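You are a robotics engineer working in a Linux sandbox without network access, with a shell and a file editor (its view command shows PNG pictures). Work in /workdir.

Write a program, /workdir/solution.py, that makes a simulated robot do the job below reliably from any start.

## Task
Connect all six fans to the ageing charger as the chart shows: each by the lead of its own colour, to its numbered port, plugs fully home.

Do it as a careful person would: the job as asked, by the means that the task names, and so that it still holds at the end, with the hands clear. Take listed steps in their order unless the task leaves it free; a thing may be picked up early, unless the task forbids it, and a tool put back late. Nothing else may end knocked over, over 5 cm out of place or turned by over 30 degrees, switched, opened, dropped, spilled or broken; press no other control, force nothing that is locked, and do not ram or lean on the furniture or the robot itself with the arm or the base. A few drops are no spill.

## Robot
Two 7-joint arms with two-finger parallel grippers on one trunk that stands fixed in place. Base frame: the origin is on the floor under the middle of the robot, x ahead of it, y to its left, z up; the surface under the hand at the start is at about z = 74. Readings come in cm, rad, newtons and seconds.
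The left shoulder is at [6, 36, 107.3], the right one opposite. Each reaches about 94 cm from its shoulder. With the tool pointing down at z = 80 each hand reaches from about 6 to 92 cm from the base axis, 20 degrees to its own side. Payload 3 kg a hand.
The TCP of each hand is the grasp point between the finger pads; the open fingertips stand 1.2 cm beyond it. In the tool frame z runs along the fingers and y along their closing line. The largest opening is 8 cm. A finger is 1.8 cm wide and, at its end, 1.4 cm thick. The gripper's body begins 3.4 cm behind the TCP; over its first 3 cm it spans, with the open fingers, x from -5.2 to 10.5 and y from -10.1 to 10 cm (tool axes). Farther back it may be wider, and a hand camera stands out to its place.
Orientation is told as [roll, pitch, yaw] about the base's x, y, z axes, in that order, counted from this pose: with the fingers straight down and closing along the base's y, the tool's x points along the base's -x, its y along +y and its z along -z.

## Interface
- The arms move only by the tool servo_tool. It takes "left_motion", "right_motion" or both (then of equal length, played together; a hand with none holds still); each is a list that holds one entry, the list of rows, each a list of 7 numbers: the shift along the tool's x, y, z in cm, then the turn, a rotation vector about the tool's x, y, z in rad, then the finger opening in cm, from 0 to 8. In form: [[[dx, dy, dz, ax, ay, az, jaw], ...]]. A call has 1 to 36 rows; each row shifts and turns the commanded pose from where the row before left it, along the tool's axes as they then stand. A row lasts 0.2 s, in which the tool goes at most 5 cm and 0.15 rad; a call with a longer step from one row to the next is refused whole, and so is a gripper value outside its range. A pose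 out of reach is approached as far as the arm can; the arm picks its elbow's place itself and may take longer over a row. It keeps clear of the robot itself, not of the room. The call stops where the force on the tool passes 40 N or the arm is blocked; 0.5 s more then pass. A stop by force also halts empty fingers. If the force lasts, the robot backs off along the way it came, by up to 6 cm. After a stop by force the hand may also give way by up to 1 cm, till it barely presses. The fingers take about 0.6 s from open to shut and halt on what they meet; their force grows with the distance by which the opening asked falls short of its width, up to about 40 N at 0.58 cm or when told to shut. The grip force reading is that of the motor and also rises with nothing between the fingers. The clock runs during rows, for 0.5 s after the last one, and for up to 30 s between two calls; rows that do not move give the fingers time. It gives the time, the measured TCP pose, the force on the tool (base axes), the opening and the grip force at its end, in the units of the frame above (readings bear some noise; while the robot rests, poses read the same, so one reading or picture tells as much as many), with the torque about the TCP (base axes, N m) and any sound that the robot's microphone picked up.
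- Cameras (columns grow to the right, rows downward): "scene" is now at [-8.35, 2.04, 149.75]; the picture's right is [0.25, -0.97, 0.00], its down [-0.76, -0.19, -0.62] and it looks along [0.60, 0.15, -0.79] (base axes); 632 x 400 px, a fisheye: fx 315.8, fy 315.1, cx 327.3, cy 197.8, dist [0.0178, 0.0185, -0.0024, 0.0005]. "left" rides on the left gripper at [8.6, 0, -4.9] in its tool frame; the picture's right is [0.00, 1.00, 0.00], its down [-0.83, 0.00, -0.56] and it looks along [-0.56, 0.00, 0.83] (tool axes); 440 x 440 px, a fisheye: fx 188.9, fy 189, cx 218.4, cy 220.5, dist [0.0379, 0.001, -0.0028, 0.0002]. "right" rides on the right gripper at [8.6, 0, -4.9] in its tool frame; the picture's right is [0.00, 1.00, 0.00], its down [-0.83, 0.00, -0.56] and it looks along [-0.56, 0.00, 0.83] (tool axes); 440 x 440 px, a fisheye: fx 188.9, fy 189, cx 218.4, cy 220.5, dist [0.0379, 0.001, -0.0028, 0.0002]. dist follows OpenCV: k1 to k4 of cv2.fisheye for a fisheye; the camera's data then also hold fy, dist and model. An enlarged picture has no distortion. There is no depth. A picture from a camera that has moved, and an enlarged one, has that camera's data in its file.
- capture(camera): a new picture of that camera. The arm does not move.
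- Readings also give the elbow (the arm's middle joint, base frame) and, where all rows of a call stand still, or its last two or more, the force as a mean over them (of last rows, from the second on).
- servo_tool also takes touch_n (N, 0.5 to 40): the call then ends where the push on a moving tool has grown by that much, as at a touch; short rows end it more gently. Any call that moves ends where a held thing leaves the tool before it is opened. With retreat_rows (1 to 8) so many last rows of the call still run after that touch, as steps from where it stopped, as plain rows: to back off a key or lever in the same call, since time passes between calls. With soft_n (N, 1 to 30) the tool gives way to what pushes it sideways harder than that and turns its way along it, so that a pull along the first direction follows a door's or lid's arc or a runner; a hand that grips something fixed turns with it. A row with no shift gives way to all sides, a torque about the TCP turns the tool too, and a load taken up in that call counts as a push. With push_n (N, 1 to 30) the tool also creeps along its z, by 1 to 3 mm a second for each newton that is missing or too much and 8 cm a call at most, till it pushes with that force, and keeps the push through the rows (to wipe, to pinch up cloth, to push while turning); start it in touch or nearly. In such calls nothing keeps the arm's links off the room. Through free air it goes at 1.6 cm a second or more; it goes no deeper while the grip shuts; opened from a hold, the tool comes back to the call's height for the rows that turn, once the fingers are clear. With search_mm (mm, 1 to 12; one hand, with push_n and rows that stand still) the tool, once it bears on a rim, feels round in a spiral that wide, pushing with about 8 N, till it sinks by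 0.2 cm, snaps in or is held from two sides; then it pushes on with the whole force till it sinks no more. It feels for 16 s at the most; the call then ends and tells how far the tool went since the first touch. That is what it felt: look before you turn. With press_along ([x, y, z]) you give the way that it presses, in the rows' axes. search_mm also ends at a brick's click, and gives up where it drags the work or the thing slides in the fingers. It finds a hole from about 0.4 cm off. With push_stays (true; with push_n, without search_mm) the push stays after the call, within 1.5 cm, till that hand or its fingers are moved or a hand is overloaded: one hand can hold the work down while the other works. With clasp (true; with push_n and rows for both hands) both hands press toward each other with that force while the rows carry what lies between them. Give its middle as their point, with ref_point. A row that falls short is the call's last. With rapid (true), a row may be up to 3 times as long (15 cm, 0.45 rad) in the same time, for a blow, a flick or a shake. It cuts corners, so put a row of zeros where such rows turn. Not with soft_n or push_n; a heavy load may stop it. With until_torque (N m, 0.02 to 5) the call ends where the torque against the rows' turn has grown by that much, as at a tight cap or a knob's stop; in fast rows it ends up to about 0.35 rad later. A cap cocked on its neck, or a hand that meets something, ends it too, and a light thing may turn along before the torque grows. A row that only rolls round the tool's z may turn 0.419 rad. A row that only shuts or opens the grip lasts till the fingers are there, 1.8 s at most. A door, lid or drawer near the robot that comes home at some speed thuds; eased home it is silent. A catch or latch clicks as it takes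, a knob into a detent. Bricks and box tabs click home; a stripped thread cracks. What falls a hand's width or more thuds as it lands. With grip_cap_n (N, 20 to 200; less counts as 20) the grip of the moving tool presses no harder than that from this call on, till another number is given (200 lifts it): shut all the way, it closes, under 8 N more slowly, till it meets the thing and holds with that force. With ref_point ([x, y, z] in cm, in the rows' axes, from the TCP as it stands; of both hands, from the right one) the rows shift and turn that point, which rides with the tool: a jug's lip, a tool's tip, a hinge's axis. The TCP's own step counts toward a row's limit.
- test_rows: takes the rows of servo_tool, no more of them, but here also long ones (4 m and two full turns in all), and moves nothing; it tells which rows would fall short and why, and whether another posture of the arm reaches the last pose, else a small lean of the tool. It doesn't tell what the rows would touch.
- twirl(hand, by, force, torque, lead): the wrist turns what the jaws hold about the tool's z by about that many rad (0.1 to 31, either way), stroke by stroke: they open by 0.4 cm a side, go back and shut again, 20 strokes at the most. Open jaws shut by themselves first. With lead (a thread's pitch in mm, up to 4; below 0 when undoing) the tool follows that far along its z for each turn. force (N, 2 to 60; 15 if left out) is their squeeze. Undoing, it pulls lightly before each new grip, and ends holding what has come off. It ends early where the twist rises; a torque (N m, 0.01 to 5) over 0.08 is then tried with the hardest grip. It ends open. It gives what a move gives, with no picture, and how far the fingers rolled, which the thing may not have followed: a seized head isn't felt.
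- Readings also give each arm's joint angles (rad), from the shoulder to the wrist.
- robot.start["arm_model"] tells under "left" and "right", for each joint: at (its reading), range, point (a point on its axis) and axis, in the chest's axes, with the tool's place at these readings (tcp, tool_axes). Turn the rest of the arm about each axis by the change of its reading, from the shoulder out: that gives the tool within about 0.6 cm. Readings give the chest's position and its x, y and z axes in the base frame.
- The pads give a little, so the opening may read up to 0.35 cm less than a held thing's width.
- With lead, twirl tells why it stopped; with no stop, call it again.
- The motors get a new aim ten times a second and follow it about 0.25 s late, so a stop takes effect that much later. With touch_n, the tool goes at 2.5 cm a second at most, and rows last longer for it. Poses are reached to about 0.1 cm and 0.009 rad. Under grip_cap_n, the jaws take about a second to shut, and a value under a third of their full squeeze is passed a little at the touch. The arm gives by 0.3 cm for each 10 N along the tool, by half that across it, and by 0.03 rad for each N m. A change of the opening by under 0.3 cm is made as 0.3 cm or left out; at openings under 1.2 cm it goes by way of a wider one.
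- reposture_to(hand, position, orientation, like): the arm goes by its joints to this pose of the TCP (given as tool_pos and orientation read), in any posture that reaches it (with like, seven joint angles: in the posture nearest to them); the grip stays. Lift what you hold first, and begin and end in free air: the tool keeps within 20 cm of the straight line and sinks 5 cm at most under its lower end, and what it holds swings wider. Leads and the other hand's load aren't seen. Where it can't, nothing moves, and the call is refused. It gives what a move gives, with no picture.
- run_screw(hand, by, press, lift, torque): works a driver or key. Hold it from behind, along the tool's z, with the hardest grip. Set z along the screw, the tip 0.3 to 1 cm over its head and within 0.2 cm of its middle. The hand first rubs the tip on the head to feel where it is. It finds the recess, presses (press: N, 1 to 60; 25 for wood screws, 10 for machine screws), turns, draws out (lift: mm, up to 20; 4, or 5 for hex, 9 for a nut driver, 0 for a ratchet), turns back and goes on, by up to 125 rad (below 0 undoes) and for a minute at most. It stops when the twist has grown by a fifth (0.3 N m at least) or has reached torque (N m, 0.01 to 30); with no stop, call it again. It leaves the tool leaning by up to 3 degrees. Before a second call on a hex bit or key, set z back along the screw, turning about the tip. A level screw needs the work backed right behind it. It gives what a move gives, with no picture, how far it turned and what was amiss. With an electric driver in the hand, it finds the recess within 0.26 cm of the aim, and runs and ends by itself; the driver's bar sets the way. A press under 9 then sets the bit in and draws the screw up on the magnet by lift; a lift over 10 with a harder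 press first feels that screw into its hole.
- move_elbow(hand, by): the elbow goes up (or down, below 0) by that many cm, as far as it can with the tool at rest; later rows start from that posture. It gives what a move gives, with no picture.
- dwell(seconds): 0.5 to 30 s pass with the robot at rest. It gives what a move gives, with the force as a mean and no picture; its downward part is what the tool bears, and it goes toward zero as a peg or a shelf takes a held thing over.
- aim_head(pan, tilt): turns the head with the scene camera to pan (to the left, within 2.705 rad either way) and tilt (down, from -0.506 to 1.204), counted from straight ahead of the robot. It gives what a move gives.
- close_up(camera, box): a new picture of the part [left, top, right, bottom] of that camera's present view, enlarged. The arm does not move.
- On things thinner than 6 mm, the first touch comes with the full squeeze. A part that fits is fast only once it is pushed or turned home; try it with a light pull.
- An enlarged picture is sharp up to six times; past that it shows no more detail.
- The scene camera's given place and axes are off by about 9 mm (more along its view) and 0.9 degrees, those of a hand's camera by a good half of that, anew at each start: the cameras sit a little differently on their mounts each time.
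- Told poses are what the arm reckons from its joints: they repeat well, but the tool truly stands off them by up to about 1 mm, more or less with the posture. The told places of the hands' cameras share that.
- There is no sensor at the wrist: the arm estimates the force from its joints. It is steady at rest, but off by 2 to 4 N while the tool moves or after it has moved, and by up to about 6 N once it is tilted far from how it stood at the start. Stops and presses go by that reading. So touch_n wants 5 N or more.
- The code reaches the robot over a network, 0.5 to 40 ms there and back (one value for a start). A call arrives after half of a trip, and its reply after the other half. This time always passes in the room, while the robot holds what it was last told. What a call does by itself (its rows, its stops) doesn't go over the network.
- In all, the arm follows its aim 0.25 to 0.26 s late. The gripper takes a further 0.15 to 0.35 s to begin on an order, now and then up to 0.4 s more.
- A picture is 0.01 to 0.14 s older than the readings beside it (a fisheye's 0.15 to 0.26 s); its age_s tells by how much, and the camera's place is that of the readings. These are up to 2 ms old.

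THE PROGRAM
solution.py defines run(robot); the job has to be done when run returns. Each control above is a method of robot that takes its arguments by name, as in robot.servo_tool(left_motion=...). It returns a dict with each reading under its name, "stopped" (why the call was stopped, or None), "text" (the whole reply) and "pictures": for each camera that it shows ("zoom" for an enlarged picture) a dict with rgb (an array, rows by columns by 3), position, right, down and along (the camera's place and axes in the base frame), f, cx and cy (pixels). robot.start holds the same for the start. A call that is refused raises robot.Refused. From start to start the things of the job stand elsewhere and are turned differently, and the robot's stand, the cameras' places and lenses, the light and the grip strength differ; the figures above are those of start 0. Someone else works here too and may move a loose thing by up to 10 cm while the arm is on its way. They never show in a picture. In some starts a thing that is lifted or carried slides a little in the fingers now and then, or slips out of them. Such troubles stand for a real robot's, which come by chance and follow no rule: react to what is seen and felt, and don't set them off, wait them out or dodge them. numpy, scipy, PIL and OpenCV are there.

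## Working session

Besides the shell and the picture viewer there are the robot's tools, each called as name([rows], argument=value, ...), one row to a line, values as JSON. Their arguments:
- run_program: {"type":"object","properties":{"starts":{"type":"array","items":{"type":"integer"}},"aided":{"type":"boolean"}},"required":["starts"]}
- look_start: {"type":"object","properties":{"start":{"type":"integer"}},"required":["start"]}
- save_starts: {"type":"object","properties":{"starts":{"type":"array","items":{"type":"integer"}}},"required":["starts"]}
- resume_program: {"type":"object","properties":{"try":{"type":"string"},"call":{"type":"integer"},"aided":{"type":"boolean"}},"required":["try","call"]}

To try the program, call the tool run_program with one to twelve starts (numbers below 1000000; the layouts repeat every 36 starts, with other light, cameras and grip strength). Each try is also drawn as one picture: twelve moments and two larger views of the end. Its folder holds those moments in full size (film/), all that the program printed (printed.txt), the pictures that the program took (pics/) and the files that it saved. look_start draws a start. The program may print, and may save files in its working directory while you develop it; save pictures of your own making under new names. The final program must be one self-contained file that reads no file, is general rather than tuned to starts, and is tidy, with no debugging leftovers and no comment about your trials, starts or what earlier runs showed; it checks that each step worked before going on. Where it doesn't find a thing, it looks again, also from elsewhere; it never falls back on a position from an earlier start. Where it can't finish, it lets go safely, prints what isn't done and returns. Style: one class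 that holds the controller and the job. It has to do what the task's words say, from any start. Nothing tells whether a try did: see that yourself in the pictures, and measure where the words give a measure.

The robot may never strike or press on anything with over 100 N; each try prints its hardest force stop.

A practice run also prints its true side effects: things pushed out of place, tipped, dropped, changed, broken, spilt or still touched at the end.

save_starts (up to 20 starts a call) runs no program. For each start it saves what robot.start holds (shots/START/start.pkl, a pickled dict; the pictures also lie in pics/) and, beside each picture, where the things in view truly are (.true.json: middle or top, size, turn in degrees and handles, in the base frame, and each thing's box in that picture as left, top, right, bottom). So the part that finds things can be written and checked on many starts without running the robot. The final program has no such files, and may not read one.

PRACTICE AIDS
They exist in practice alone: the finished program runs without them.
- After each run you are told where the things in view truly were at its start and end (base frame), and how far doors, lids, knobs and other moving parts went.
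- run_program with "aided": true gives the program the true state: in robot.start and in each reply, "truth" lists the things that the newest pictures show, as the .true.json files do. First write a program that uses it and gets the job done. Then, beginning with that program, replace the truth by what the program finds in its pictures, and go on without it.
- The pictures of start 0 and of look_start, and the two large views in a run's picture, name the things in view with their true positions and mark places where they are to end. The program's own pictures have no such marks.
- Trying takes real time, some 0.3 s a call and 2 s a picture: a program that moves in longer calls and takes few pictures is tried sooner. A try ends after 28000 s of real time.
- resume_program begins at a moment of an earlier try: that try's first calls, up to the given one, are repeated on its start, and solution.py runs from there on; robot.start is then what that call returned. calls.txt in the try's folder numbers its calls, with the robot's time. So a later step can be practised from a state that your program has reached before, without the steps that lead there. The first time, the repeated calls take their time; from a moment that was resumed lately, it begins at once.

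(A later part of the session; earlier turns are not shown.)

```bash
cd /workdir && sed -n 515,1195p solution.py
```

```text
    # ---------------------------------------------------------------- loose plugs

    def tints(self, view):
        """Each pixel's brightness, and its colour as a departure from the table's grey."""
        rgb = cv2.GaussianBlur(view["rgb"].astype(np.float32), (0, 0), 0.7) * self.balance[view["camera"]]
        bright = rgb.mean(2)
        return bright, (rgb - bright[..., None]) / (bright[..., None] + 6)

    @staticmethod
    def hue_match(tint, lit, colour):
        way = np.array(LEAD_COLOURS[colour]) / np.mean(LEAD_COLOURS[colour]) - 1
        along = tint @ way / np.linalg.norm(way)
        across = np.sqrt(np.maximum((tint ** 2).sum(-1) - along ** 2, 0))
        share = along * lit / np.linalg.norm(way) / np.mean(LEAD_COLOURS[colour])
        match = np.clip((along - 1.5 * across - 0.06) / 0.1, 0, 1) * np.clip((share - 0.2) / 0.4, 0, 1)
        return match.astype(np.float32)

    def read_table(self, view):
        """Adds to a view of the table the masks of each lead's colour and of all that is not bare table."""
        rows, columns = view["rgb"].shape[:2]
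        pixels = grid(np.arange(4, rows, 8), np.arange(4, columns, 8))[..., ::-1]
        ahead = self.on_bench(self.on_plane(view, pixels, self.bench[:3, 3], self.bench[:3, 2]))[..., 0]
        bare = (ahead > -33) & (ahead < -0.5)
        coarse = cv2.blur(view["rgb"].astype(np.float32), (4, 4))[4::8, 4::8]
        grey = np.median(coarse[bare] if bare.any() else coarse.reshape(-1, 3), 0) + 1
        self.balance[view["camera"]] = grey.mean() / grey
        bright, tint = self.tints(view)
        table = ndimage.percentile_filter(np.where(bare, coarse.mean(2), grey.mean()), 40, size=25)
        lit = bright / (cv2.resize(table, (columns, rows)) + 1)
        strength = np.linalg.norm(tint, axis=2)
        view["masks"] = {colour: self.hue_match(tint, lit, colour) for colour in COLOURS if colour != "white"}
        view["masks"]["white"] = np.clip((lit - 1.25) / 0.35, 0, 1) * np.clip((0.24 - strength) / 0.08, 0, 1)
        view["clutter"] = np.maximum(np.clip((lit - 1.25) / 0.35, 0, 1), np.clip((strength - 0.12) / 0.1, 0, 1))
        return view

    def cover(self, view, plug, kind, margin, metal=False):
        """The pixels that a plug's body, or its metal, takes up."""
        length, width, height = np.array(PLUG_SIZE[kind]) / 2 + margin
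        span = [length - 2 * margin, length + METAL[kind]] if metal else [-length, length]
        corners = self.project(view, self.box(plug, span, [-width, width], [-height, height]))
        hull = cv2.convexHull(np.clip(corners, -3000, 3000).round().astype(np.int32))
        return cv2.fillConvexPoly(np.zeros(view["rgb"].shape[:2], np.uint8), hull, 1) > 0

    def labels(self, view, plug, key):
        """What each pixel shows: a lead (by its colour's index), the bare table, or the plug at that pose itself."""
        masks = np.array([view["masks"][colour] for colour in COLOURS])
        label = np.where(masks.max(0) > 0.5, masks.argmax(0), BARE)
        label[self.cover(view, plug, key[1], 0.1) & np.isin(label, [BARE, COLOURS.index(key[0])])] = ITSELF
        label[self.cover(view, plug, key[1], 0.1, metal=True) & (label == COLOURS.index("white"))] = ITSELF
        return label

    def loose_mask(self, view, colour):
        """The mask of a lead without its seated plugs; undecided where another lead may hide it."""
        mask = np.maximum(view["masks"][colour], 0.45 * np.max([view["masks"][other] for other in COLOURS], 0))
        for kind in ENDS:
            if (colour, kind) in self.seated:
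                mask[self.cover(view, self.home((colour, kind)), kind, 0.4)] = 0
        return mask

    def top_view(self, views, layer, frame, xs, ys):
        """The mean of a mask of several views, laid out on a plane; below zero where none sees it."""
        points = placed(frame, grid(xs, ys, [0.0])[:, :, 0])
        layers = np.array([self.seen_at(view, points, layer(view), np.nan) for view in views])
        count = np.isfinite(layers).sum(0)
        return np.where(count > 0, np.nansum(layers, 0) / np.maximum(count, 1), -1).astype(np.float32)

    @staticmethod
    def stencil(kind, yaw, cell):
        length, width, _ = PLUG_SIZE[kind]
        span = np.arange(-int(3.2 / cell), int(3.2 / cell) + 1) * cell
        x, y, _ = np.moveaxis(placed(pose(yaw=-yaw), grid(span, span, [0.0])[:, :, 0]), -1, 0)
        beyond = np.maximum(np.abs(x) - length / 2, np.abs(y) - width / 2)
        body = np.clip(0.5 - beyond / cell, 0, 1)
        tail = (x < -length / 2) & (x > -length / 2 - 1.6) & (np.abs(y) < 0.25)
        nose = (x > length / 2 + METAL[kind] + 0.2) & (x < 3.1) & (np.abs(y) < 0.3)
        margin = (1 - body) * (beyond < 0.45) * (np.abs(y) > np.where(x < 0, 0.4, width / 2))
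        parts = (0.8, body), (0.2, tail), (-0.8, margin), (-0.2, nose)
        return sum(weight * part / part.sum() for weight, part in parts).astype(np.float32)

    def spot_plugs(self, views, colour, kinds, xs, ys, height=0.5):
        """The likeliest poses of these ends of a lead, within a patch of the bench's table."""
        cell, frame = xs[1] - xs[0], self.bench @ pose(z=height)
        mask = np.maximum(self.top_view(views, lambda view: self.loose_mask(view, colour), frame, xs, ys), 0)
        mask[xs > -0.4] = 0
        yaws = np.radians(np.arange(-180, 180, 8))
        scores = np.array([[cv2.filter2D(mask, -1, self.stencil(kind, yaw, cell), borderType=cv2.BORDER_CONSTANT)
                            for yaw in yaws] for kind in kinds])
        spots = placed(frame, grid(xs, ys, [0.0])[:, :, 0])

        def near(point, radius):
            return np.linalg.norm((spots - point)[..., :2], axis=2) < radius

        best, blobs = scores.max(1) - 0.5, []
        for point in itertools.chain(*(self.missed[colour, kind] for kind in kinds)):
            best[:, near(point, 3.5)] *= 0.3
        while len(blobs) < len(kinds) and best.max() > 0:
            middle = spots[np.unravel_index(best.max(0).argmax(), mask.shape)]
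            peaks = [np.unravel_index(np.where(near(middle, 0.6), layer, -2).argmax(), mask.shape) for layer in best]
            blobs.append([(best[index, i, j], frame @ pose(xs[i], ys[j], yaw=yaws[scores[index, :, i, j].argmax()]))
                          for index, (i, j) in enumerate(peaks)])
            _, plug = max(blobs[-1], key=lambda blob: blob[0])
            best[:, near(middle, 1.8) | near(placed(plug, [-2.4, 0, 0]), 1.1)] = -1
        if not blobs:
            return {}
        pairs = zip(*linear_sum_assignment([[-score for score, _ in blob] for blob in blobs]))
        return {(colour, kinds[index]): blobs[blob][index][1] for blob, index in pairs}

    def loose_ends(self, colour):
        return [kind for kind in ENDS if (colour, kind) not in self.seated]

    def hover(self, hand, point):
        """Brings the hand's camera over a point, with the fingers well above the bench."""
        eye = self.on_bench(point)
        target = self.bench @ pose(min(eye[0], -5), *eye[1:], pitch=-0.1) @ pose(*-self.mount[hand][:3, 3])
        self.travel(hand, self.within_reach(hand, target), SAFE_HEIGHT)

    def look_over(self, hand):
        """Views of the table on the hand's side, from high up."""
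        self.use(hand)
        self.hover(hand, placed(self.bench, [-17, 17 * SIDE[hand], 30]))
        patches = [self.box(self.bench, [-31, -15, 0], np.add(y, [-15, 0, 15]) * SIDE[hand], [0]) for y in (3, 30)]
        return [self.read_table(self.close_up(hand, patch)) for patch in patches]

    def map_leads(self, views):
        xs, ys = np.arange(-32, 0, 0.15), np.arange(-48, 48, 0.15)
        for colour in filter(self.loose_ends, COLOURS):
            self.plugs.update(self.spot_plugs(views, colour, self.loose_ends(colour), xs, ys))

    def look_at(self, hand, plug, offset, half, scale=1.0):
        """A close view of the table round a plug, from an offset along and across it."""
        spot = pose(*plug[:2, 3], TABLE_Z, yaw=np.clip(angles(plug)[2], -0.6, 0.6))
        self.hover(hand, placed(spot, np.multiply([*offset, 15], scale)))
        middle, span = pose(*placed(levelled(plug, 0.5), [-1.5, 0, 0])), [-half * scale, half * scale]
        return self.read_table(self.close_up(hand, self.box(middle, span, span, [0])))

    def look_round(self, hand, plug, scale=1.0):
        offsets = (-2, 0), (-8, 7.5), (-8, -7.5)
        return [self.look_at(hand, plug, offset, 5.3 * scale ** 0.5, scale) for offset in offsets]

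    def spot_near(self, view, key, half):
        middle = self.on_bench(self.plugs[key][:3, 3])
        span = np.arange(-half, half, 0.1 if half < 8 else 0.15)
        found = self.spot_plugs([view], key[0], self.loose_ends(key[0]), middle[0] + span, middle[1] + span)
        self.plugs.update(found)
        return key in found

    def home_in(self, key, scale):
        """Follows a plug with the camera, from the side where it is hidden; returns whether it is where expected."""
        for aside in (4, -4, 0):
            hand, expected = self.choose_hand(key), self.plugs[key]
            self.use(hand)
            seen = (self.spot_near(self.look_at(hand, expected, (-2, 0), 7, scale), key, 7.5)
                    or self.spot_near(self.look_at(hand, expected, (-3.5, aside), 12, 1.3), key, 16))
            if seen and np.linalg.norm((self.plugs[key] - expected)[:2, 3]) < 2.5:
                return True
        return False

    def inspect(self, key):
        """Looks at a plug from three places, from farther off if it was missed before; returns the views, or None."""
        scale = (1.0, 1.45, 1.2, 1.7)[len(self.missed[key]) % 4]
        if self.home_in(key, scale):
            views = self.look_round(self.active, self.plugs[key], scale)
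            self.plugs[key], share = self.fit_lying(views, self.plugs[key], key)
            if share > 0.45:
                self.missed[key].clear()
                return views
        self.missed[key].append(self.plugs.pop(key)[:3, 3])
        return None

    # ---------------------------------------------------------------- a plug's exact pose

    @staticmethod
    def shells(kind):
        """Points on the plug's rounded body, on its sleeve, and round the cable that leaves it."""
        half = np.array(PLUG_SIZE[kind]) / 2
        ways = grid(*[np.linspace(0, 1, 4)] * 3).reshape(-1, 3)
        ways = ways[ways.max(1) == 1]
        corner = half - ROUNDING + ROUNDING * ways / np.linalg.norm(ways, axis=1, keepdims=True)
        body = np.concatenate([corner * signs for signs in itertools.product((1, -1), repeat=3)])
        ring = np.array([[0, np.cos(turn), np.sin(turn)] for turn in np.linspace(0, 2 * np.pi, 24, endpoint=False)])
        sleeve, cable = (np.concatenate([ring * radius - [half[0] + back, 0, 0] for back, radius in ends])
                         for ends in (((0, 0.3), (0.8, 0.24)), ((0.75, 0.27), (3, 0.7))))
        return body, sleeve, cable

    def outline(self, view, plug, kind):
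        """Points of the plug, in its own axes, that lie on its outline in a view, and the outline's normals."""
        shells = self.shells(kind)
        pixels = [self.project(view, placed(plug, shell)).astype(np.float32) for shell in shells]
        hulls = [cv2.convexHull(spots, returnPoints=False)[:, 0] for spots in pixels]
        points, normals = [], []
        for part, count in ((0, 80), (1, 24)):
            ring = np.append(hulls[part], hulls[part][0])
            others = [pixels[other][hulls[other]] for other in range(len(shells)) if other != part]
            edges = np.diff(pixels[part][ring], axis=0)
            run = np.append(0, np.cumsum(np.linalg.norm(edges, axis=1)))
            for at in np.linspace(0, run[-1], count, endpoint=False):
                point = [np.interp(at, run, axis) for axis in shells[part][ring].T]
                spot = tuple(float(np.interp(at, run, axis)) for axis in pixels[part][ring].T)
                if all(cv2.pointPolygonTest(other, spot, True) < -3 for other in others):
                    edge = edges[np.searchsorted(run, at, "right") - 1]
                    points.append(point)
                    normals.append(np.array([edge[1], -edge[0]]) / np.linalg.norm(edge))
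        return np.array(points), np.array(normals)

    def likeness(self, view, plug, key):
        """How much each pixel looks like the plug that is near this pose; None if nothing there has its colour."""
        colour, kind = key
        bright, tint = self.tints(view)
        core = self.box(plug, *(np.linspace(-0.45, 0.45, 7) * size for size in PLUG_SIZE[kind]))
        pixels = self.project(view, core)[None]
        brights, tints = self.sample(bright, pixels)[0], self.sample(tint, pixels)[0]
        if colour == "white":
            own = (np.linalg.norm(tints, axis=1) < 0.22) & (brights > 0.75 * np.percentile(brights, 85))
        else:
            own = self.hue_match(tints, 3.0, colour) > 0.5
        if own.mean() < 0.15:
            return None
        level, usual = np.median(brights[own]), np.median(tints[own], 0)
        if colour == "white":
            return np.exp(-((tint - usual) ** 2).sum(2) / 0.2 ** 2) * np.clip((bright / level - 0.42) / 0.45, 0, 1)
        strength = np.linalg.norm(usual)
        along = tint @ usual / strength
        across = np.maximum((tint ** 2).sum(2) - along ** 2, 0)
        return (np.exp(-across / (0.1 + 0.08 * strength) ** 2) * np.clip((along / strength - 0.3) / 0.5, 0, 1)
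                * np.clip(bright / level / 0.3, 0, 1)).astype(np.float32)

    def edges(self, view, like, plug, kind, reach, hidden):
        """Pairs points of the plug's outline with the edges that the view shows within reach of them."""
        points, normals = self.outline(view, plug, kind)
        shown = ~hidden(placed(plug, points)) if hidden else np.ones(len(points), bool)
        points, normals = points[shown], normals[shown]
        pixels = self.project(view, placed(plug, points))
        scale = view["f"] / placed(inverse(view["pose"]), plug[:3, 3])[2]
        steps = np.arange(-reach * scale - 3, reach * scale + 3, 0.25)
        lines = pixels[:, None] + normals[:, None] * steps[:, None]
        colours = self.sample(view["rgb"].astype(np.float32), lines)
        slope = np.linalg.norm(ndimage.gaussian_filter1d(colours, 4, axis=1, order=1), axis=2)
        inside = self.sample(like, lines)
        fall = np.nan_to_num(np.clip(inside[:, :-24] - inside[:, 24:], 0, 1))
        score = slope[:, 12:-12] * np.minimum(fall, 0.5) * np.exp(-(steps[12:-12] / scale / reach) ** 2)
        rows, best = np.arange(len(points)), score.argmax(1)
        clear = fall[rows, best] > 0.15
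        return points[clear], normals[clear] / scale, lines[rows, best + 12][clear], len(points)

    def fit_plug(self, views, likes, plug, kind, trust, hidden=None, pivot=0.0):
        """Fits the plug's outline to the views; returns its pose and the share of the outline that is borne out."""
        def moved(values):
            return plug @ pose(x=pivot) @ pose(*values) @ pose(x=-pivot)
< truncated lines 250-442 >
...d((cost + crowding, along, target, across + 2 * play, direct, others))
        return sorted(choices, key=lambda choice: choice[0])

    def grips_farther(self, hand, key, course):
        """Follows the cable of a plug that is hard to get at, till there are ways to take it."""
        choices, more = [], course
        while more and not choices and len(course) < 20:
            stand_in, foremost = course[-1] @ pose(x=PLUG_SIZE[key[1]][0] / 2), CABLE_HOLD - len(course)
            more, others = self.surroundings(self.look_round(hand, stand_in), stand_in, key)
            course = course + more
            choices = [choice for choice in self.weigh_grips(hand, key, course, others) if choice[1] <= foremost]
        return choices

    def choose_grip(self, hand, key, course, others):
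        """The best way to take a plug, or None; it looks farther on if that is poor, or if neither hand has one."""
        choices = self.weigh_grips(hand, key, course, others)
        if choices[0][0] > POOR_GRIP if choices else self.unable.get(key):
            choices += self.grips_farther(hand, key, course)
        self.unable[key] = None if choices else hand
        best = min(choices, key=lambda choice: choice[0], default=None)
        return best and best[1:]

    def way_in(self, over, opening, others):
        """Where the shut fingers can come down to push aside the cables that hang over a plug; None if none does."""
        x, y, z = placed(inverse(over), others).T
        x, y = x[z > -FINGER_TIP - 0.1], y[z > -FINGER_TIP - 0.1]

        def crowding(ahead, aside, gap):
            beside = np.abs(x - ahead) < FINGER_WIDTH / 2 + 0.4
            return (beside & (np.abs(y - aside) < gap / 2 + FINGER_THICKNESS + 0.25)).sum()

        if crowding(0, 0, opening) < 4:
            return None
        shifts = sorted(grid(np.arange(-4, 3.1, 0.5), np.arange(-4, 4.1, 0.5)).reshape(-1, 2),
                        key=lambda shift: np.linalg.norm(shift) + 0.5 * crowding(*shift, 0))
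        return next(filter(self.body_clears, (over @ pose(*shift) for shift in shifts)), over)

    def top(self, key):
        """The height of a loose plug's upper edge over the table."""
        return self.plugs[key][2, 3] - TABLE_Z + np.abs(self.plugs[key][2, 1:3]) @ PLUG_SIZE[key[1]][1:] / 2

    def sides_to_fall(self, key, course):
        """The sides not yet tried to which a plug on edge may be rolled: as it leans, else first as its cable bends."""
        roll, level = angles(self.plugs[key])[0], levelled(self.plugs[key], 0)
        bend = np.copysign(1, sum(placed(inverse(level), place[:3, 3])[1] for place in course[:4]))
        sides = [np.sign(roll)] if abs(roll) < 1.2 else [bend, -bend]
        return [side for side in sides if abs(roll) > ON_EDGE and side not in self.toppled[key]]

    def topple(self, hand, key, side, others):
        """Rolls a plug that stands on edge flat under one fingertip; returns whether there was room for that."""
        plug, (_, width, height) = self.plugs[key], PLUG_SIZE[key[1]]
        level, opening = levelled(plug @ pose(x=-0.2), 0), width + 0.8
        spans = [(ROUNDING - size / 2, size / 2 - ROUNDING) for size in (width, height)]
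        edge = max(self.box(inverse(level) @ plug, [-0.2], *spans), key=lambda point: point[2] - 0.5 * side * point[1])
        fingertip = pose(0, -side * (0.4 + opening / 2), FINGER_TIP)
        over = level @ pose(0, edge[1], edge[2] + ROUNDING + 0.4, roll=-side * 0.12) @ fingertip
        end = level @ pose(0, side * 2.5, 0.5, roll=-side * 0.12) @ fingertip
        if not all(self.can_stand(hand, at) and self.way_in(at, opening, others) is None for at in (over, end)):
            return False
        self.set_jaw(hand, 3.5)
        way = lifted(over, SAFE_HEIGHT), pose(z=3) @ over, pose(z=1) @ over, over
        if not self.move(hand, *way, jaw=opening, settle=3):
            lag = pose(*(over - self.hand_pose(hand))[:3, 3])
            self.move(hand, pose(z=-1.2) @ lag @ over, step=0.2, touch_n=6, settle=1, pressing=True)
            for _ in range(8):
                self.aim[hand] = self.hand_pose(hand)
                onward = pose(*level[:3, 1] * 0.45 * side) @ self.aim[hand]
                stopped = self.move(hand, onward, step=0.1, push_n=8, settle=1, pressing=True)
                if stopped or placed(self.hand_pose(hand), [0, side * opening / 2, -FINGER_TIP])[2] < TABLE_Z + 0.45:
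                    break
        self.aim[hand] = self.hand_pose(hand)
        self.rise(hand)
        return True

    def take(self, hand, key, along, target, opening, others):
        """Comes down round a plug and shuts the fingers on it; returns whether they hold something."""
        over = lifted(pose(z=1.1 if along < REAR_HOLD else 0.5) @ target, self.top(key) + FINGER_TIP + 0.2)
        entry = self.way_in(over, opening, others)
        first, jaw = (over, opening) if entry is None else (entry, 0)
        if self.move(hand, lifted(first, SAFE_HEIGHT), first @ pose(z=5.5), jaw=jaw, settle=1):
            return False
        if self.move(hand, first @ pose(z=1.5), first @ pose(z=0.5), first, step=2, settle=1 + (entry is None)):
            return False
        if entry is not None and (self.move(hand, over, step=0.8, settle=1) or self.ease_open(hand, opening)):
            return False
        lag = pose(*(over - self.hand_pose(hand))[:3, 3])
        self.move(hand, lag @ target, step=0.2, touch_n=7, settle=1, pressing=True)
        short = (inverse(target) @ self.hand_pose(hand))[2, 3]
        return short < 0.45 and self.set_jaw(hand, 0) > 0.12

    def lift_out(self, hand, key, others):
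        """Lifts a plug, drawing it back first from under any cable; returns why it was stopped, or None."""
        tip = placed(inverse(self.aim[hand]) @ self.plugs[key], [PLUG_SIZE[key[1]][0] / 2 + METAL[key[1]], 0, 0])
        x, y, z = placed(inverse(self.aim[hand]), others).T
        over = x[(x > -0.5) & (x < tip[0] + 0.3) & (np.abs(y - tip[1]) < 0.8) & (z > tip[2] + 0.6)]
        start = pose(z=0.7) @ self.aim[hand]
        back = start @ pose(x=-min(tip[0] + 0.6 - over.min(), 4.5)) if len(over) > 3 else start
        back = back if self.can_stand(hand, back) else start
        return self.move(hand, start, back, lifted(back, CARRY_HEIGHT), step=1.5, pressing=True)

    def hooked_side(self, hand):
        """The side of the finger that has a cable lying across its pad or its link, or zero."""
        sides, half = (1, -1), self.state[hand + "_grip_width"] / 2
        along, out = grid(np.arange(-0.6, 0.55, 0.1), np.arange(0.15, 2.7, 0.05)).reshape(-1, 2).T
        bands = [np.stack([along, side * (half + out), np.interp(out, [1.2, 2.7], [PAD_TOP, 2])], 1) for side in sides]
        view = self.close_up(hand, placed(self.hand_pose(hand), bands))
        bright, tint = (self.seen_at(view, placed(view["hand"], bands), layer) for layer in self.tints(view))
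        hues = [self.hue_match(tint, 3.0, colour) for colour in COLOURS if colour != "white"]
        coloured = (np.max(hues, 0) > 0.5) & (bright > 25)
        white = bright > np.median(bright[:, out > 1.3], 1).max() * np.where(out < 0.68, 0.85, 1.6)
        covered = (coloured | white).mean(1)
        return sides[covered.argmax()] if covered.max() > 0.02 else 0

    def rise(self, hand):
        """Lifts the empty hand, and tips off any cable that has caught on a finger."""
        self.move(hand, pose(z=1.5) @ self.aim[hand], self.raised(hand, SAFE_HEIGHT), step=2.5)
        back = np.clip(self.on_bench(self.aim[hand][:3, 3])[0] + 16, 0, 8)
        unturn = pose(yaw=-np.clip(angles(self.aim[hand])[2], -0.6, 0.6))
        start = self.drawn_back(self.aim[hand], back) @ unturn
        for roll, height in TIPS:
            side = self.hooked_side(hand)
            if not side:
                break
            upright = levelled(start, height) @ pose(y=side * 3)
            self.move(hand, self.raised(hand, height), upright @ pose(roll=side * roll), jaw=8, step=1.5, settle=STILL)
            self.move(hand, upright, settle=2)
            self.in_doubt = True

    def let_go(self, hand):
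        self.ease_open(hand, self.state[hand + "_grip_width"] + 0.92)
        self.rise(hand)

    def anchor(self, view, key, xs, ys):
        """Follows a loose plug's cable over the table; returns the point that it gets to and the length up to there."""
        frame, cell, spots = self.bench @ pose(z=0.5), xs[1] - xs[0], grid(xs, ys)
        mask = self.top_view([view], lambda view: view["masks"][key[0]], frame, xs, ys)
        lead = ndimage.binary_dilation(mask > 0.15, iterations=2)
        plug = self.on_plane(view, self.project(view, self.plugs[key][:3, 3]), frame[:3, 3], frame[:3, 2])
        away = np.linalg.norm(spots - placed(inverse(frame), plug)[:2], axis=2)
        front = reached = away <= away.min() + 1
        length = 1.0
        for step in range(int(17 / cell)):
            stride = ndimage.generate_binary_structure(2, 1 + step % 2)
            grown = ndimage.binary_dilation(reached, stride) & lead & ~reached
            if grown.any():
                front, reached, length = grown, reached | grown, length + cell
        return spots[front][away[front].argmax()], length

    def trail(self, key, target):
        """How far ahead of the fingers a plug lies once they have shut at this pose."""
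        x, y, _ = placed(inverse(target), self.plugs[key][:3, 3])
        return np.copysign(np.hypot(x, y), x)

    def free_spot(self, hand, key, target):
        """Where the hand can lay a plug taken at this pose: clear of others, its cable drawn rather than pushed."""
        if abs(self.trail(key, target)) > LONG_TRAIL:
            room = self.on_bench(target[:3, 3])[0] + 28
            return levelled(self.drawn_back(target, np.clip(room, 0, LONG_TRAIL + 2)), LAY_HEIGHT)
        plug, cell = self.plugs[key], 0.25
        here = self.on_bench(plug[:3, 3])
        self.hover(hand, placed(self.bench, [min(here[0] - 10, -20), here[1], 26]))
        view = self.read_table(self.close_up(hand, self.box(self.bench, [-28, -2], here[1] + np.array([-17, 17]), [0])))
        xs, ys = np.arange(-36, -0.5, cell), np.arange(-46, 46, cell)
        anchor, length = self.anchor(view, key, xs, ys)
        tangled = abs(angles(plug)[0]) > 0.4 or here[2] > 2
        others = view["clutter"] * (1 - 0.8 * cv2.dilate(view["masks"][key[0]], np.ones((5, 5))))
        layers = [self.top_view([view], lambda _: others, self.bench @ pose(z=z), xs, ys) for z in (0.3, 0.8, 2.2)]
        clutter = np.abs(layers).mean(0)
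        spots = grid(xs + 1, ys)
        x, y = np.moveaxis(spots, -1, 0)

        def distance(point):
            return np.linalg.norm(spots - point[:2], axis=2)

        near, far = (ndimage.uniform_filter(clutter, size, mode="constant", cval=1) for size in ((16, 24), (24, 32)))
        cost = np.interp(x, [-12, -7], [1, 0.5]) * (50 * near + 12 * far)
        cost += sum(4 * np.exp(-(distance(self.on_bench(self.plugs[other][:3, 3])) / 4) ** 2)
                    for other in self.plugs if other != key)
        cost += sum(4 * np.exp(-(distance(point) / 5) ** 2) for point in self.awkward[key])
        self.awkward[key].append(here)
        cost += 0.22 * distance(here) + 0.03 * np.abs(y - self.ports[key][1, 3])
        cost += 0.6 * np.maximum(length + 7 * tangled - distance(anchor), 0) + 0.3 * np.maximum(-22 - x, 0)
        cost[(x > -7) | (distance(self.ports[key[0], ENDS[key[1] == "wide"]][:, 3]) > 38)] = np.inf
        leeway = np.interp(x, [-18, -12, -7], [np.pi if abs(angles(plug)[0]) > ON_EDGE else 1.2, 1.2, 0.5])
        yaws = np.clip(np.arctan2(y - anchor[1], x - anchor[0]), -leeway, leeway)
        pitch = np.clip(angles(plug)[1], 0, 0.4)
        takers = [taker for taker in HANDS if self.reaches_port(taker, key)] or HANDS
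        for index in np.argsort(cost, axis=None)[:6000]:
            spot = self.bench @ pose(x.flat[index], y.flat[index], LAY_HEIGHT, yaw=yaws.flat[index])
            next_grips = [pose(x=0.8) @ pose(*spot[:3, 3], pitch=pitch, yaw=yaw) @ pose(x=-0.8)
                          for yaw in (angles(spot)[2], np.clip(angles(plug)[2], -1.3, 1.3))]
            rest = spot @ pose(x=-self.trail(key, target))
            can_take = (all(self.can_stand(taker, grip) for grip in next_grips) for taker in takers)
            if self.can_stand(hand, rest) and any(can_take):
                return rest
        return levelled(target, LAY_HEIGHT)

    def lay_down(self, hand, target):
        """Carries what the hand holds over the hanging cables to a pose on the table, and leaves it there."""
        while not self.body_clears(target):
            target = self.drawn_back(target, 0.5)
        way = self.raised(hand, CARRY_HEIGHT), lifted(target, CARRY_HEIGHT), lifted(target, LAY_HEIGHT + 2.5)
        if not self.move(hand, *way, step=1.5, turn=0.1):
            self.move(hand, pose(z=0.4) @ target, step=0.3, touch_n=7, settle=1, pressing=True)
        if self.state[hand + "_grip_width"] < 0.6:
            self.set_jaw(hand, 4.5)
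        self.let_go(hand)

    # ---------------------------------------------------------------- plugging in

    def holding(self, hand, kind):
        return -0.36 < self.state[hand + "_grip_width"] - PLUG_SIZE[kind][1] < 0.08

    @staticmethod
    def overlap(kind, held):
        """The length of a plug, from its rear, that the fingers reach along."""
        return FINGER_WIDTH / 2 + PLUG_SIZE[kind][0] / 2 - held[0, 3]

    def measure_held(self, hand, key, held, port):
        """Looks at the held plug and its port; returns its pose in the hand (None if it isn't there) and the view."""
        kind = key[1]
        corners = self.box(self.hand_pose(hand) @ held, [-2.8, 2.2], [-1.6, 1.6], [-0.8, 0.8])
        view = self.close_up(hand, np.concatenate([corners, self.box(port, [0], [-1.2, 1.2], [-0.8, 0.8])]))
        fingers, gap = view["hand"], self.state[hand + "_grip_width"]

        def hidden(points):
            rays = view["pose"][:3, 3] + (points - view["pose"][:3, 3]) * np.linspace(0.6, 1, 60)[:, None, None]
            x, y, z = np.moveaxis(placed(inverse(fingers), rays), -1, 0)
            return ((np.abs(x) < 1.0) & (z > -1.3) & (np.abs(y) - gap / 2 > np.where(z < PAD_TOP, -0.1, 0.7))).any(0)

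        best = None, 0.25
        for slide in (0, -0.5, -1, 0.4):
            guess, overlap = fingers @ held @ pose(x=slide), self.overlap(kind, held) - slide
            like = self.likeness(view, guess, key)
            if like is not None and best[1] < 0.85:
                roll = 0.01 if gap < PLUG_SIZE[kind][1] - 0.05 else 0.1
                trust = [0.15, 0.05, 0.04, roll, 0.025, np.interp(overlap, [0.5, 1], [0.06, 0.005])]
                pivot = (overlap - PLUG_SIZE[kind][0]) / 2
                plug, share = self.fit_plug([view], [like], guess, kind, trust, hidden, pivot)
                if share > best[1] + 0.15:
```

```bash
cd /workdir && awk '/#464 =====/,/#502 =====/' runs/079_start1868/notes.txt | cut -c1-200; grep " seat " runs/079_start1868/notes.txt | tail -30 | cut -c1-150; awk '/#1378/,/#1439/' runs/079_start1868/notes.txt | grep -v " seat " | cut -c1-160
```

```text
629 #464 ===== ('blue', 'wide') 139.69 123.2
636 #467 home in True [-7.089 27.266  0.5  ]
643 #473 inspect ('blue', 'wide') left 0.962 [-7.13  27.279  0.451] [0.021 0.01  0.117]
643 #473 grip (np.float64(0.0), -1.8, np.float64(0.13), np.float64(2.42), np.True_, array([-0.021, -0.   , -0.   ]))
643 #473 entry [ 0.  -0.5]
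655 #482 down [ 0.036 -0.016 -0.033] [0.049 0.04  0.002]
656 #483 took 1.52 [ 1.758  0.004 -0.878]
656 #483 unhook 0.0
662 #487 held 1.0 1.52 [ 1.833  0.086 -0.852] [ 0.004 -0.012  0.042] prior [ 1.758  0.004 -0.878] [0.    0.003 0.004]
662 #487 mouth [-0.    0.01  0.02]
665 #489 step -0.9 [-0.902  0.001 -0.032] 0.003 [ 1.1 -0.3  1.3] False
666 #490 step -0.65 [-0.711 -0.042 -0.   ] 0.003 [-1.7  0.3  1.5] False
667 #491 step -0.4 [-0.58  -0.046 -0.049] 0.006 [-7.3  2.1  3.7] False
668 #492 step -0.15 [-0.44  -0.03  -0.057] 0.008 [-7.5  1.7  2.4] False
670 #493 step 0.1 [-0.341  0.004 -0.086] 0.01 [-11.7   3.3   2.9] False
671 #494 step 0.35 [-0.191  0.    -0.074] 0.011 [-14.9   3.8   3.1] False
672 #495 step 0.6 [-0.152  0.012 -0.054] 0.017 [-19.4   4.7   3. ] False
673 #496 step 0.85 [-0.092  0.014 -0.063] 0.019 [-24.8   6.1   4.5] False
674 #497 step 1.1 [-0.041  0.016 -0.092] 0.024 [-30.9   7.3   4.5] False
674 #497 push [np.float64(-0.15167636599859824), np.float64(30.89307315464787)] [-0.041  0.016 -0.092] [-30.9   7.3   4.5] None
680 #502 pads [0. 0.]
680 #502 ===== ('purple', 'wide') 125.69 139.29
1145 #829 seat ('green', 'narrow') 1.0 [ 0.033 -0.06   0.103] [0.019 0.001 0.014]
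1145 #829 seat ('blue', 'narrow') 1.0 [ 0.068 -0.133  0.108] [-0.014 -0.027 -0.004]
1150 #833 seat ('white', 'wide') 1.0 [0.016 0.005 0.062] [ 0.051 -0.026  0.041]
1150 #833 seat ('green', 'wide') 0.989 [ 0.001 -0.043  0.031] [-0.02  -0.018  0.041]
1150 #833 seat ('blue', 'wide') 1.0 [-0.171 -0.006 -0.018] [-0.031  0.001 -0.016]
1161 #839 seat ('purple', 'wide') 0.97 [ 0.018 -0.087  0.027] [-0.027  0.014  0.085]
1161 #839 seat ('yellow', 'wide') 1.0 [-0.028 -0.006  0.146] [-0.07  -0.026 -0.13 ]
1171 #848 seat ('white', 'narrow') 1.0 [ 0.091 -0.     0.055] [-0.002 -0.002 -0.004]
1903 #1374 seat ('yellow', 'narrow') 1.0 [ 0.113 -0.051 -0.005] [-0.044 -0.008  0.006]
1903 #1374 seat ('green', 'narrow') 1.0 [ 0.092 -0.118  0.013] [ 0.001 -0.015  0.028]
1903 #1374 seat ('blue', 'narrow') 1.0 [ 0.114 -0.088  0.062] [ 0.019 -0.024  0.002]
1908 #1378 seat ('white', 'wide') 1.0 [ 0.036 -0.006  0.007] [ 0.042 -0.021  0.032]
1908 #1378 seat ('green', 'wide') 1.0 [ 0.017 -0.033  0.007] [-0.013 -0.034  0.03 ]
1908 #1378 seat ('blue', 'wide') 1.0 [-0.152 -0.002 -0.045] [-0.01  -0.007 -0.019]
1918 #1383 seat ('purple', 'wide') 1.0 [-0.023 -0.047 -0.071] [-0.042  0.002  0.053]
1918 #1383 seat ('yellow', 'wide') 1.0 [-0.071  0.025  0.011] [-0.015 -0.025 -0.11 ]
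1923 #1387 seat ('white', 'narrow') 1.0 [ 0.025  0.077 -0.01 ] [-0.045 -0.005 -0.007]
1923 #1387 seat ('pink', 'narrow') 1.0 [ 0.044 -0.04   0.031] [-0.013 -0.009  0.014]
1923 #1387 seat ('purple', 'narrow') 1.0 [ 0.037 -0.096  0.1  ] [ 0.031 -0.023 -0.012]
1982 #1425 seat ('yellow', 'narrow') 1.0 [ 0.082 -0.056  0.012] [-0.024  0.007  0.004]
1982 #1425 seat ('green', 'narrow') 1.0 [ 0.057 -0.072  0.092] [0.002 0.004 0.013]
1982 #1425 seat ('blue', 'narrow') 1.0 [ 0.104 -0.1    0.042] [ 0.017 -0.029 -0.005]
1987 #1429 seat ('white', 'wide') 1.0 [ 0.037 -0.008  0.05 ] [ 0.056 -0.032  0.028]
1987 #1429 seat ('green', 'wide') 1.0 [ 0.023 -0.047  0.015] [-0.018 -0.015  0.035]
1987 #1429 seat ('blue', 'wide') 1.0 [ 0.103 -0.028 -0.009] [0.018 0.016 0.003]
1997 #1434 seat ('purple', 'wide') 1.0 [-0.004 -0.053 -0.105] [-0.057  0.002  0.05 ]
1997 #1434 seat ('yellow', 'wide') 1.0 [ 0.07   0.014 -0.   ] [-0.02  -0.025 -0.003]
2002 #1438 seat ('white', 'narrow') 1.0 [0.013 0.074 0.009] [-0.04  -0.013 -0.006]
2002 #1438 seat ('pink', 'narrow') 1.0 [ 0.029 -0.029  0.048] [-0.012 -0.001  0.012]
2002 #1438 seat ('purple', 'narrow') 1.0 [ 0.027 -0.096  0.074] [ 0.033 -0.025 -0.011]
1934 #1392 pressing ('blue', 'wide')
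1936 #1393 step -0.25 [-0.216 -0.007 -0.019] 0.004 [-3.6 -2.2  3. ] False
1937 #1394 step 0.0 [-0.186 -0.037 -0.039] 0.007 [-9.3 -1.   3.9] False
1938 #1395 step 0.25 [ 0.024 -0.007  0.031] 0.007 [-8.8 -1.1  4. ] False
1940 #1396 step 0.5 [ 0.064 -0.017 -0.069] 0.01 [-15.1  -0.6   5.8] False
1941 #1397 step 0.75 [ 0.074 -0.027 -0.079] 0.014 [-19.7   0.6   6. ] False
1942 #1398 step 1.0 [ 0.094 -0.027 -0.039] 0.019 [-28.8   2.3   7. ] False
1942 #1398 push [np.float64(0.07366872106586296), np.float64(28.797809020987135)] [ 0.094 -0.027 -0.039] [-28.8   2.3   7. ] None
1947 #1403 pads [0. 0.]
1959 #1408 pressing ('yellow', 'wide')
1961 #1409 step -0.25 [-0.262 -0.04  -0.069] 0.005 [-2.9  0.  -0.6] False
1962 #1410 step 0.0 [-0.012 -0.031 -0.009] 0.005 [-4.9 -0.1  1. ] False
1963 #1411 step 0.25 [-0.002 -0.001 -0.059] 0.009 [-8.6 -0.7  1.1] False
1964 #1412 step 0.5 [ 0.108  0.019 -0.089] 0.012 [-13.8  -2.4   2.2] False
1965 #1413 step 0.75 [ 0.128  0.029 -0.099] 0.016 [-19.7  -4.9   2.2] False
1967 #1414 step 1.0 [ 0.138  0.019 -0.109] 0.018 [-25.6  -5.1   3.2] False
1968 #1415 step 1.25 [ 0.158  0.009 -0.019] 0.023 [-32.9  -4.4   4.9] False
1968 #1415 push [np.float64(0.12815591838114537), np.float64(32.90097818074466)] [ 0.158  0.009 -0.019] [-32.9  -4.4   4.9] None
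1973 #1420 pads [0. 0.]
2006 #1439 ===== ('end',) 139.28 139.81
```

```bash
cd /workdir && sed -n 764,958p solution.py
```

```text
        def gaps(values):
            return np.concatenate([((self.project(view, placed(moved(values), points)) - pixels) * normals).sum(1)
                                   for view, (points, normals, pixels, _) in zip(views, found)])

        def misses(values):
            scaled = gaps(values) / (reach / 4)
            return np.append(np.sign(scaled) * np.sqrt(np.log1p(scaled ** 2)), values / trust)

        values = np.zeros(6)
        for reach in (0.4, 0.3, 0.2, 0.12, 0.08):
            found = [self.edges(view, like, moved(values), kind, reach, hidden) for view, like in zip(views, likes)]
            values = least_squares(misses, values, x_scale="jac", ftol=1e-4).x
        return moved(values), (np.abs(gaps(values)) < 0.04).sum() / max(1, sum(count for *_, count in found))

    def rough_fit(self, views, guess, key):
        """Shifts a plug's pose, along the first view's ray and sideways, to where all views show its colour."""
        core = grid(*(np.linspace(-0.45, 0.45, 5) * size for size in PLUG_SIZE[key[1]])).reshape(-1, 3)
        masks = [np.interp(self.loose_mask(view, key[0]), [0, 0.4, 1], [-1.5, 0.8, 1]).astype(np.float32)
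                 for view in views]

        def likeliest(guesses):
            points = np.array([placed(guess, core) for guess in guesses])
            score = sum(self.seen_at(view, points, mask).mean(1) for view, mask in zip(views, masks))
            return guesses[(score - 0.4 * np.abs(np.array(guesses)[:, 2, 0])).argmax()]

        for rises in (np.arange(-0.15, 9, 0.25), np.arange(-0.45, 0.46, 0.15)):
            ray = views[0]["pose"][:3, 3] - guess[:3, 3]
            guess = likeliest([pose(*ray / ray[2] * rise + guess[:3, 3], *angles(guess) + [0, pitch, 0])
                               for rise in rises for pitch in (0, 0.25, -0.25, 0.5, -0.5)])
            level = levelled(guess, guess[2, 3] - TABLE_Z)
            guess = likeliest([pose(*placed(level, [x, y, 0]), *angles(guess) + [0, 0, yaw])
                               for x in (0, 0.25, -0.25, 0.5, -0.5, 1, -1) for y in (0, 0.2, -0.2, 0.4, -0.4)
                               for yaw in (0, 0.15, -0.15, 0.3, -0.3)])
        return guess

    def fit_lying(self, views, rough, key):
        """The pose of a loose plug from several views, and the share of its outline that they bear out."""
        best = rough, 0.0
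        for roll, yaw in ((0, 0), (0, np.pi), (0.8, 0), (-0.8, 0), (1.5, 0), (1.5, np.pi)):
            guess = self.rough_fit(views, rough @ pose(roll=roll, yaw=yaw), key)
            likes = [self.likeness(view, guess, key) for view in views]
            if any(like is None for like in likes):
                continue
            for view, like in zip(views, likes):
                like[~np.isin(self.labels(view, guess, key), [BARE, ITSELF, COLOURS.index(key[0])])] = np.nan
            plug, share = self.fit_plug(views, likes, guess, key[1], [1, 1, 1, 0.3, 0.3, 0.3])
            if share > best[1] + 0.03:
                best = plug @ pose(roll=np.pi * (plug[2, 2] < 0)), share
            if best[1] > (0.9 if best[0][2, 3] < TABLE_Z + PLUG_SIZE[key[1]][2] / 2 + 0.12 else 0.98):
                break
        return best

    # ---------------------------------------------------------------- what lies round a plug

    def strands(self, views, plug, key):
        """For each colour, the points round a plug at which the views agree on a cable or another plug."""
        heights = np.arange(-1.5, 6, 0.16)
        points = placed(levelled(plug, 0), grid(np.arange(-8.5, 5, CELL), np.arange(-6, 6, CELL), heights))
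        labels = []
        for view in views:
            label = np.pad(self.labels(view, plug, key), 1, constant_values=UNSEEN)
            pixels = np.clip(self.project(view, points).round() + 1, 0, np.array(label.shape[::-1]) - 1).astype(int)
            labels.append(label[pixels[..., 1], pixels[..., 0]])
        labels = np.array(labels)
        excused = ((labels == UNSEEN) & (heights < 4)) | ((labels != BARE) & (heights < plug[2, 3] - TABLE_Z + 0.2))
        before_face = self.on_bench(points)[..., 0] < -0.5
        found = {}
        for index, colour in enumerate(COLOURS):
            votes = labels == index
            agreed = (votes | excused | ((labels == ITSELF) & (colour == key[0]))).all(0)
            taken = before_face & (votes.sum(0) > 1) & agreed
            runs = ndimage.label(taken, np.pad(np.ones((1, 1, 3)), ((1, 1), (1, 1), (0, 0))))[0][taken] - 1
            middles = np.array([np.bincount(runs, axis) / np.bincount(runs) for axis in points[taken].T]).T
            found[colour] = middles[(np.bincount(runs) > 1) & (middles[:, 2] > TABLE_Z - 0.3)]
        return found

    @staticmethod
    def follow_cable(points, plug, kind):
        """Poses along the cable that leaves a plug, and which of the points lie on it."""
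        course = [plug @ pose(x=-PLUG_SIZE[kind][0] / 2 - back) for back in (0.1, 0.7)]
        while len(course) < 12:
            near = points[np.linalg.norm((points - placed(course[-1], [-0.7, 0, 0])) * [1, 1, 0.6], axis=1) < 0.5]
            if len(near) < 3:
                break
            x, y, z = course[-2][:3, 3] - near.mean(0)
            course.append(pose(*near.mean(0), pitch=-np.arctan2(z, np.hypot(x, y)), yaw=np.arctan2(y, x)))
        gaps = np.linalg.norm((points[:, None] - np.array(course)[:, :3, 3]) * [1, 1, 0.6], axis=2)
        return course[3::2], gaps.min(1) < 0.65

    def other_plugs(self, view, place, key):
        """Points on the other loose plugs round a place, with their metal, which looks much like the table."""
        middle, span, points = self.on_bench(place[:3, 3]), np.arange(-7, 7, 0.15), []
        for colour in filter(self.loose_ends, COLOURS):
            found = self.spot_plugs([view], colour, self.loose_ends(colour), middle[0] + span, middle[1] + span)
            for (_, kind), plug in found.items():
                length, width, height = np.array(PLUG_SIZE[kind]) / 2
                if colour != key[0] or np.linalg.norm((plug - self.plugs[key])[:2, 3]) > 1.1:
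                    xs, ys = np.arange(-length, length + METAL[kind], CELL), np.arange(-width, width, CELL)
                    points.append(self.box(plug, xs, ys, [height - 0.3]))
        return points

    def surroundings(self, views, plug, key):
        """Places to hold the cable by behind a plug at this pose, and the points of all else that is round it."""
        strands = self.strands(views, plug, key)
        course, own = self.follow_cable(strands[key[0]], plug, key[1])
        strands[key[0]] = strands[key[0]][~own]
        return course, np.concatenate([*strands.values(), *self.other_plugs(views[0], plug, key)])

    # ---------------------------------------------------------------- picking up and laying down

    def neighbours(self, key):
        """The plugs whose ports are so near that they leave no room for a finger."""
        return {other for other, port in self.ports.items() if 0 < abs(self.ports[key][1, 3] - port[1, 3]) < 4}

    def has_neighbour(self, key):
        return bool(self.neighbours(key) & self.seated)

    def holds_for(self, key):
        """Where along the plug the fingers may stand while it goes in, the best place first."""
        if key[1] == "narrow":
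            return -0.8, -0.4, -1.2, -0.1, -1.55
        return (REAR_HOLD,) if self.has_neighbour(key) else (-1.1, -0.7, -1.4, -0.3, REAR_HOLD)

    def home(self, key):
        """The pose of a plug that is fully in its port."""
        return self.bench @ self.ports[key] @ pose(x=RECESS[key[1]] - PLUG_SIZE[key[1]][0] / 2)

    def reaches_port(self, hand, key):
        return self.overreach(hand, self.home(key) @ pose(self.holds_for(key)[0] + 0.5, 0, 1)) < 1

    def body_clears(self, target):
        """Whether the gripper's hub, rail and camera keep off the table, the charger, the fans and the seated plugs."""
        solids = [self.box(self.bench, [0, 1.5], np.arange(-31, 31.1, 0.5), [7.3])]
        for key in self.seated:
            length, width, height = np.array(PLUG_SIZE[key[1]]) / 2
            solids.append(self.box(self.home(key), [-length, 0], [-width, width], [height]))
            solids.append(self.box(self.home(key), [-length - 0.8], [0], [0.25]))
        x, y, z = placed(inverse(target), np.concatenate(solids)).T
        hub, rail = (np.hypot(x, y) < 5.6) & (z > 4.05), (np.abs(x) < 2) & (np.abs(y) < 10.4) & (z > 3)
        camera = (x < 0) & (x > -11) & (np.abs(y) < 3.5) & (z > 3)
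        lowest = self.box(target, [-10.5, 2], [-10, 10], [3.2])[:, 2].min()
        return not (hub | rail | camera).any() and lowest > TABLE_Z + 1.2

    def can_stand(self, hand, target):
        return self.overreach(hand, target) < 1 and self.wrist_turns(hand, target) and self.body_clears(target)

    def finger_pose(self, place, height, tip, skew, lean, on_cable):
        """The hand's pose round a place on a plug or its cable, with the fingertips that far over its underside."""
        _, pitch, yaw = angles(place)
        depth, least = (0.6, 0.05) if on_cable else (height / 2 - tip, tip)
        target = pose(*place[:3, 3], pitch=pitch * lean, yaw=yaw + skew) @ pose(z=FINGER_TIP - depth)
        lowest = self.box(target, [-FINGER_WIDTH / 2, FINGER_WIDTH / 2], [0], [-FINGER_TIP])[:, 2].min() - TABLE_Z
        return pose(z=least - lowest) @ target if place[2, 3] < TABLE_Z + 0.5 or lowest < least else target

    def grips(self, hand, key, course):
        """All ways to take a plug: (place along it, cost, hand's pose, width to hold, whether it can go in so)."""
        plug = self.plugs[key]
        holds = self.holds_for(key) if self.reaches_port(hand, key) and abs(angles(plug)[0]) < ON_EDGE else ()
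        size = np.abs(plug[2, [[2, 1], [1, 2]]]) @ PLUG_SIZE[key[1]][1:] / np.hypot(*plug[2, 1:3])
        places = {along: (plug @ pose(x=along), *size) for along in holds + (-0.5, 0.2, -1.2, 0.9, REAR_HOLD)}
        places.update({CABLE_HOLD - index: (place, 0.6, 0.5) for index, place in enumerate(course)})
        for along, tip, skew, lean in itertools.product(places, (LOW_TIP, HIGH_TIP), SKEWS, (1, 0.6, 0)):
            place, width, height = places[along]
            on_cable, by_rear = along < REAR_HOLD, along < -1.5
            too_skew = abs(skew) > 0.7 and abs(along) > 0.6 and not on_cable
            if too_skew or (by_rear and tip == HIGH_TIP) or (on_cable and lean):
                continue
            target = self.finger_pose(place, height, tip, skew, lean, on_cable)
            if not self.can_stand(hand, target):
                continue
            slant = abs(angles(place)[1]) * (1 - lean)
            direct = along in holds and abs(skew) < (0.2 if along == REAR_HOLD else 0.4) and slant < 0.16
            if direct:
                cost = 0.1 * holds.index(along) + (6 if by_rear else 2) * abs(skew) + slant
            else:
                cost = 2 + 0.1 * abs(along + 0.5) + on_cable * -along / 3 + 1.4 * abs(skew)
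            cost += 0.8 * (tip == HIGH_TIP) + 0.01 * (1 - lean)
            yield along, cost, target, width / np.cos(skew) + FINGER_WIDTH * abs(np.tan(skew)), direct

    def weigh_grips(self, hand, key, course, others):
        """The ways to take a plug, best first: (cost, place along it, hand's pose, opening, direct, what is round)."""
        low = others[:, 2] < self.plugs[key][2, 3] + PLUG_SIZE[key[1]][2] / 2 + 0.25
        thickness, choices = FINGER_THICKNESS + 0.15 * len(self.barred[key]), []
        for along, cost, target, across, direct in self.grips(hand, key, course):
            cost += sum(np.interp(abs(along - failed), [0.3, 1.2], [3, 0]) for failed in self.barred[key])
            x, y, z = placed(inverse(target), others).T
            level = (low if along >= REAR_HOLD else z < -0.3) & (z > -FINGER_TIP - 0.08)
            gaps = np.abs(y[level & (np.abs(x) < FINGER_WIDTH / 2 + 0.05)]) - across / 2
            for play in (0.4, 0.22):
                pinched, hit = ((gaps < reach).sum() * CELL ** 2 for reach in (play, play + thickness))
                crowding = min(6 * hit, 3 + hit) + 4 * pinched + 0.2 * (play < 0.3)
                choices.append((cost + crowding, along, target, across + 2 * play, direct, others))
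        return sorted(choices, key=lambda choice: choice[0])
```

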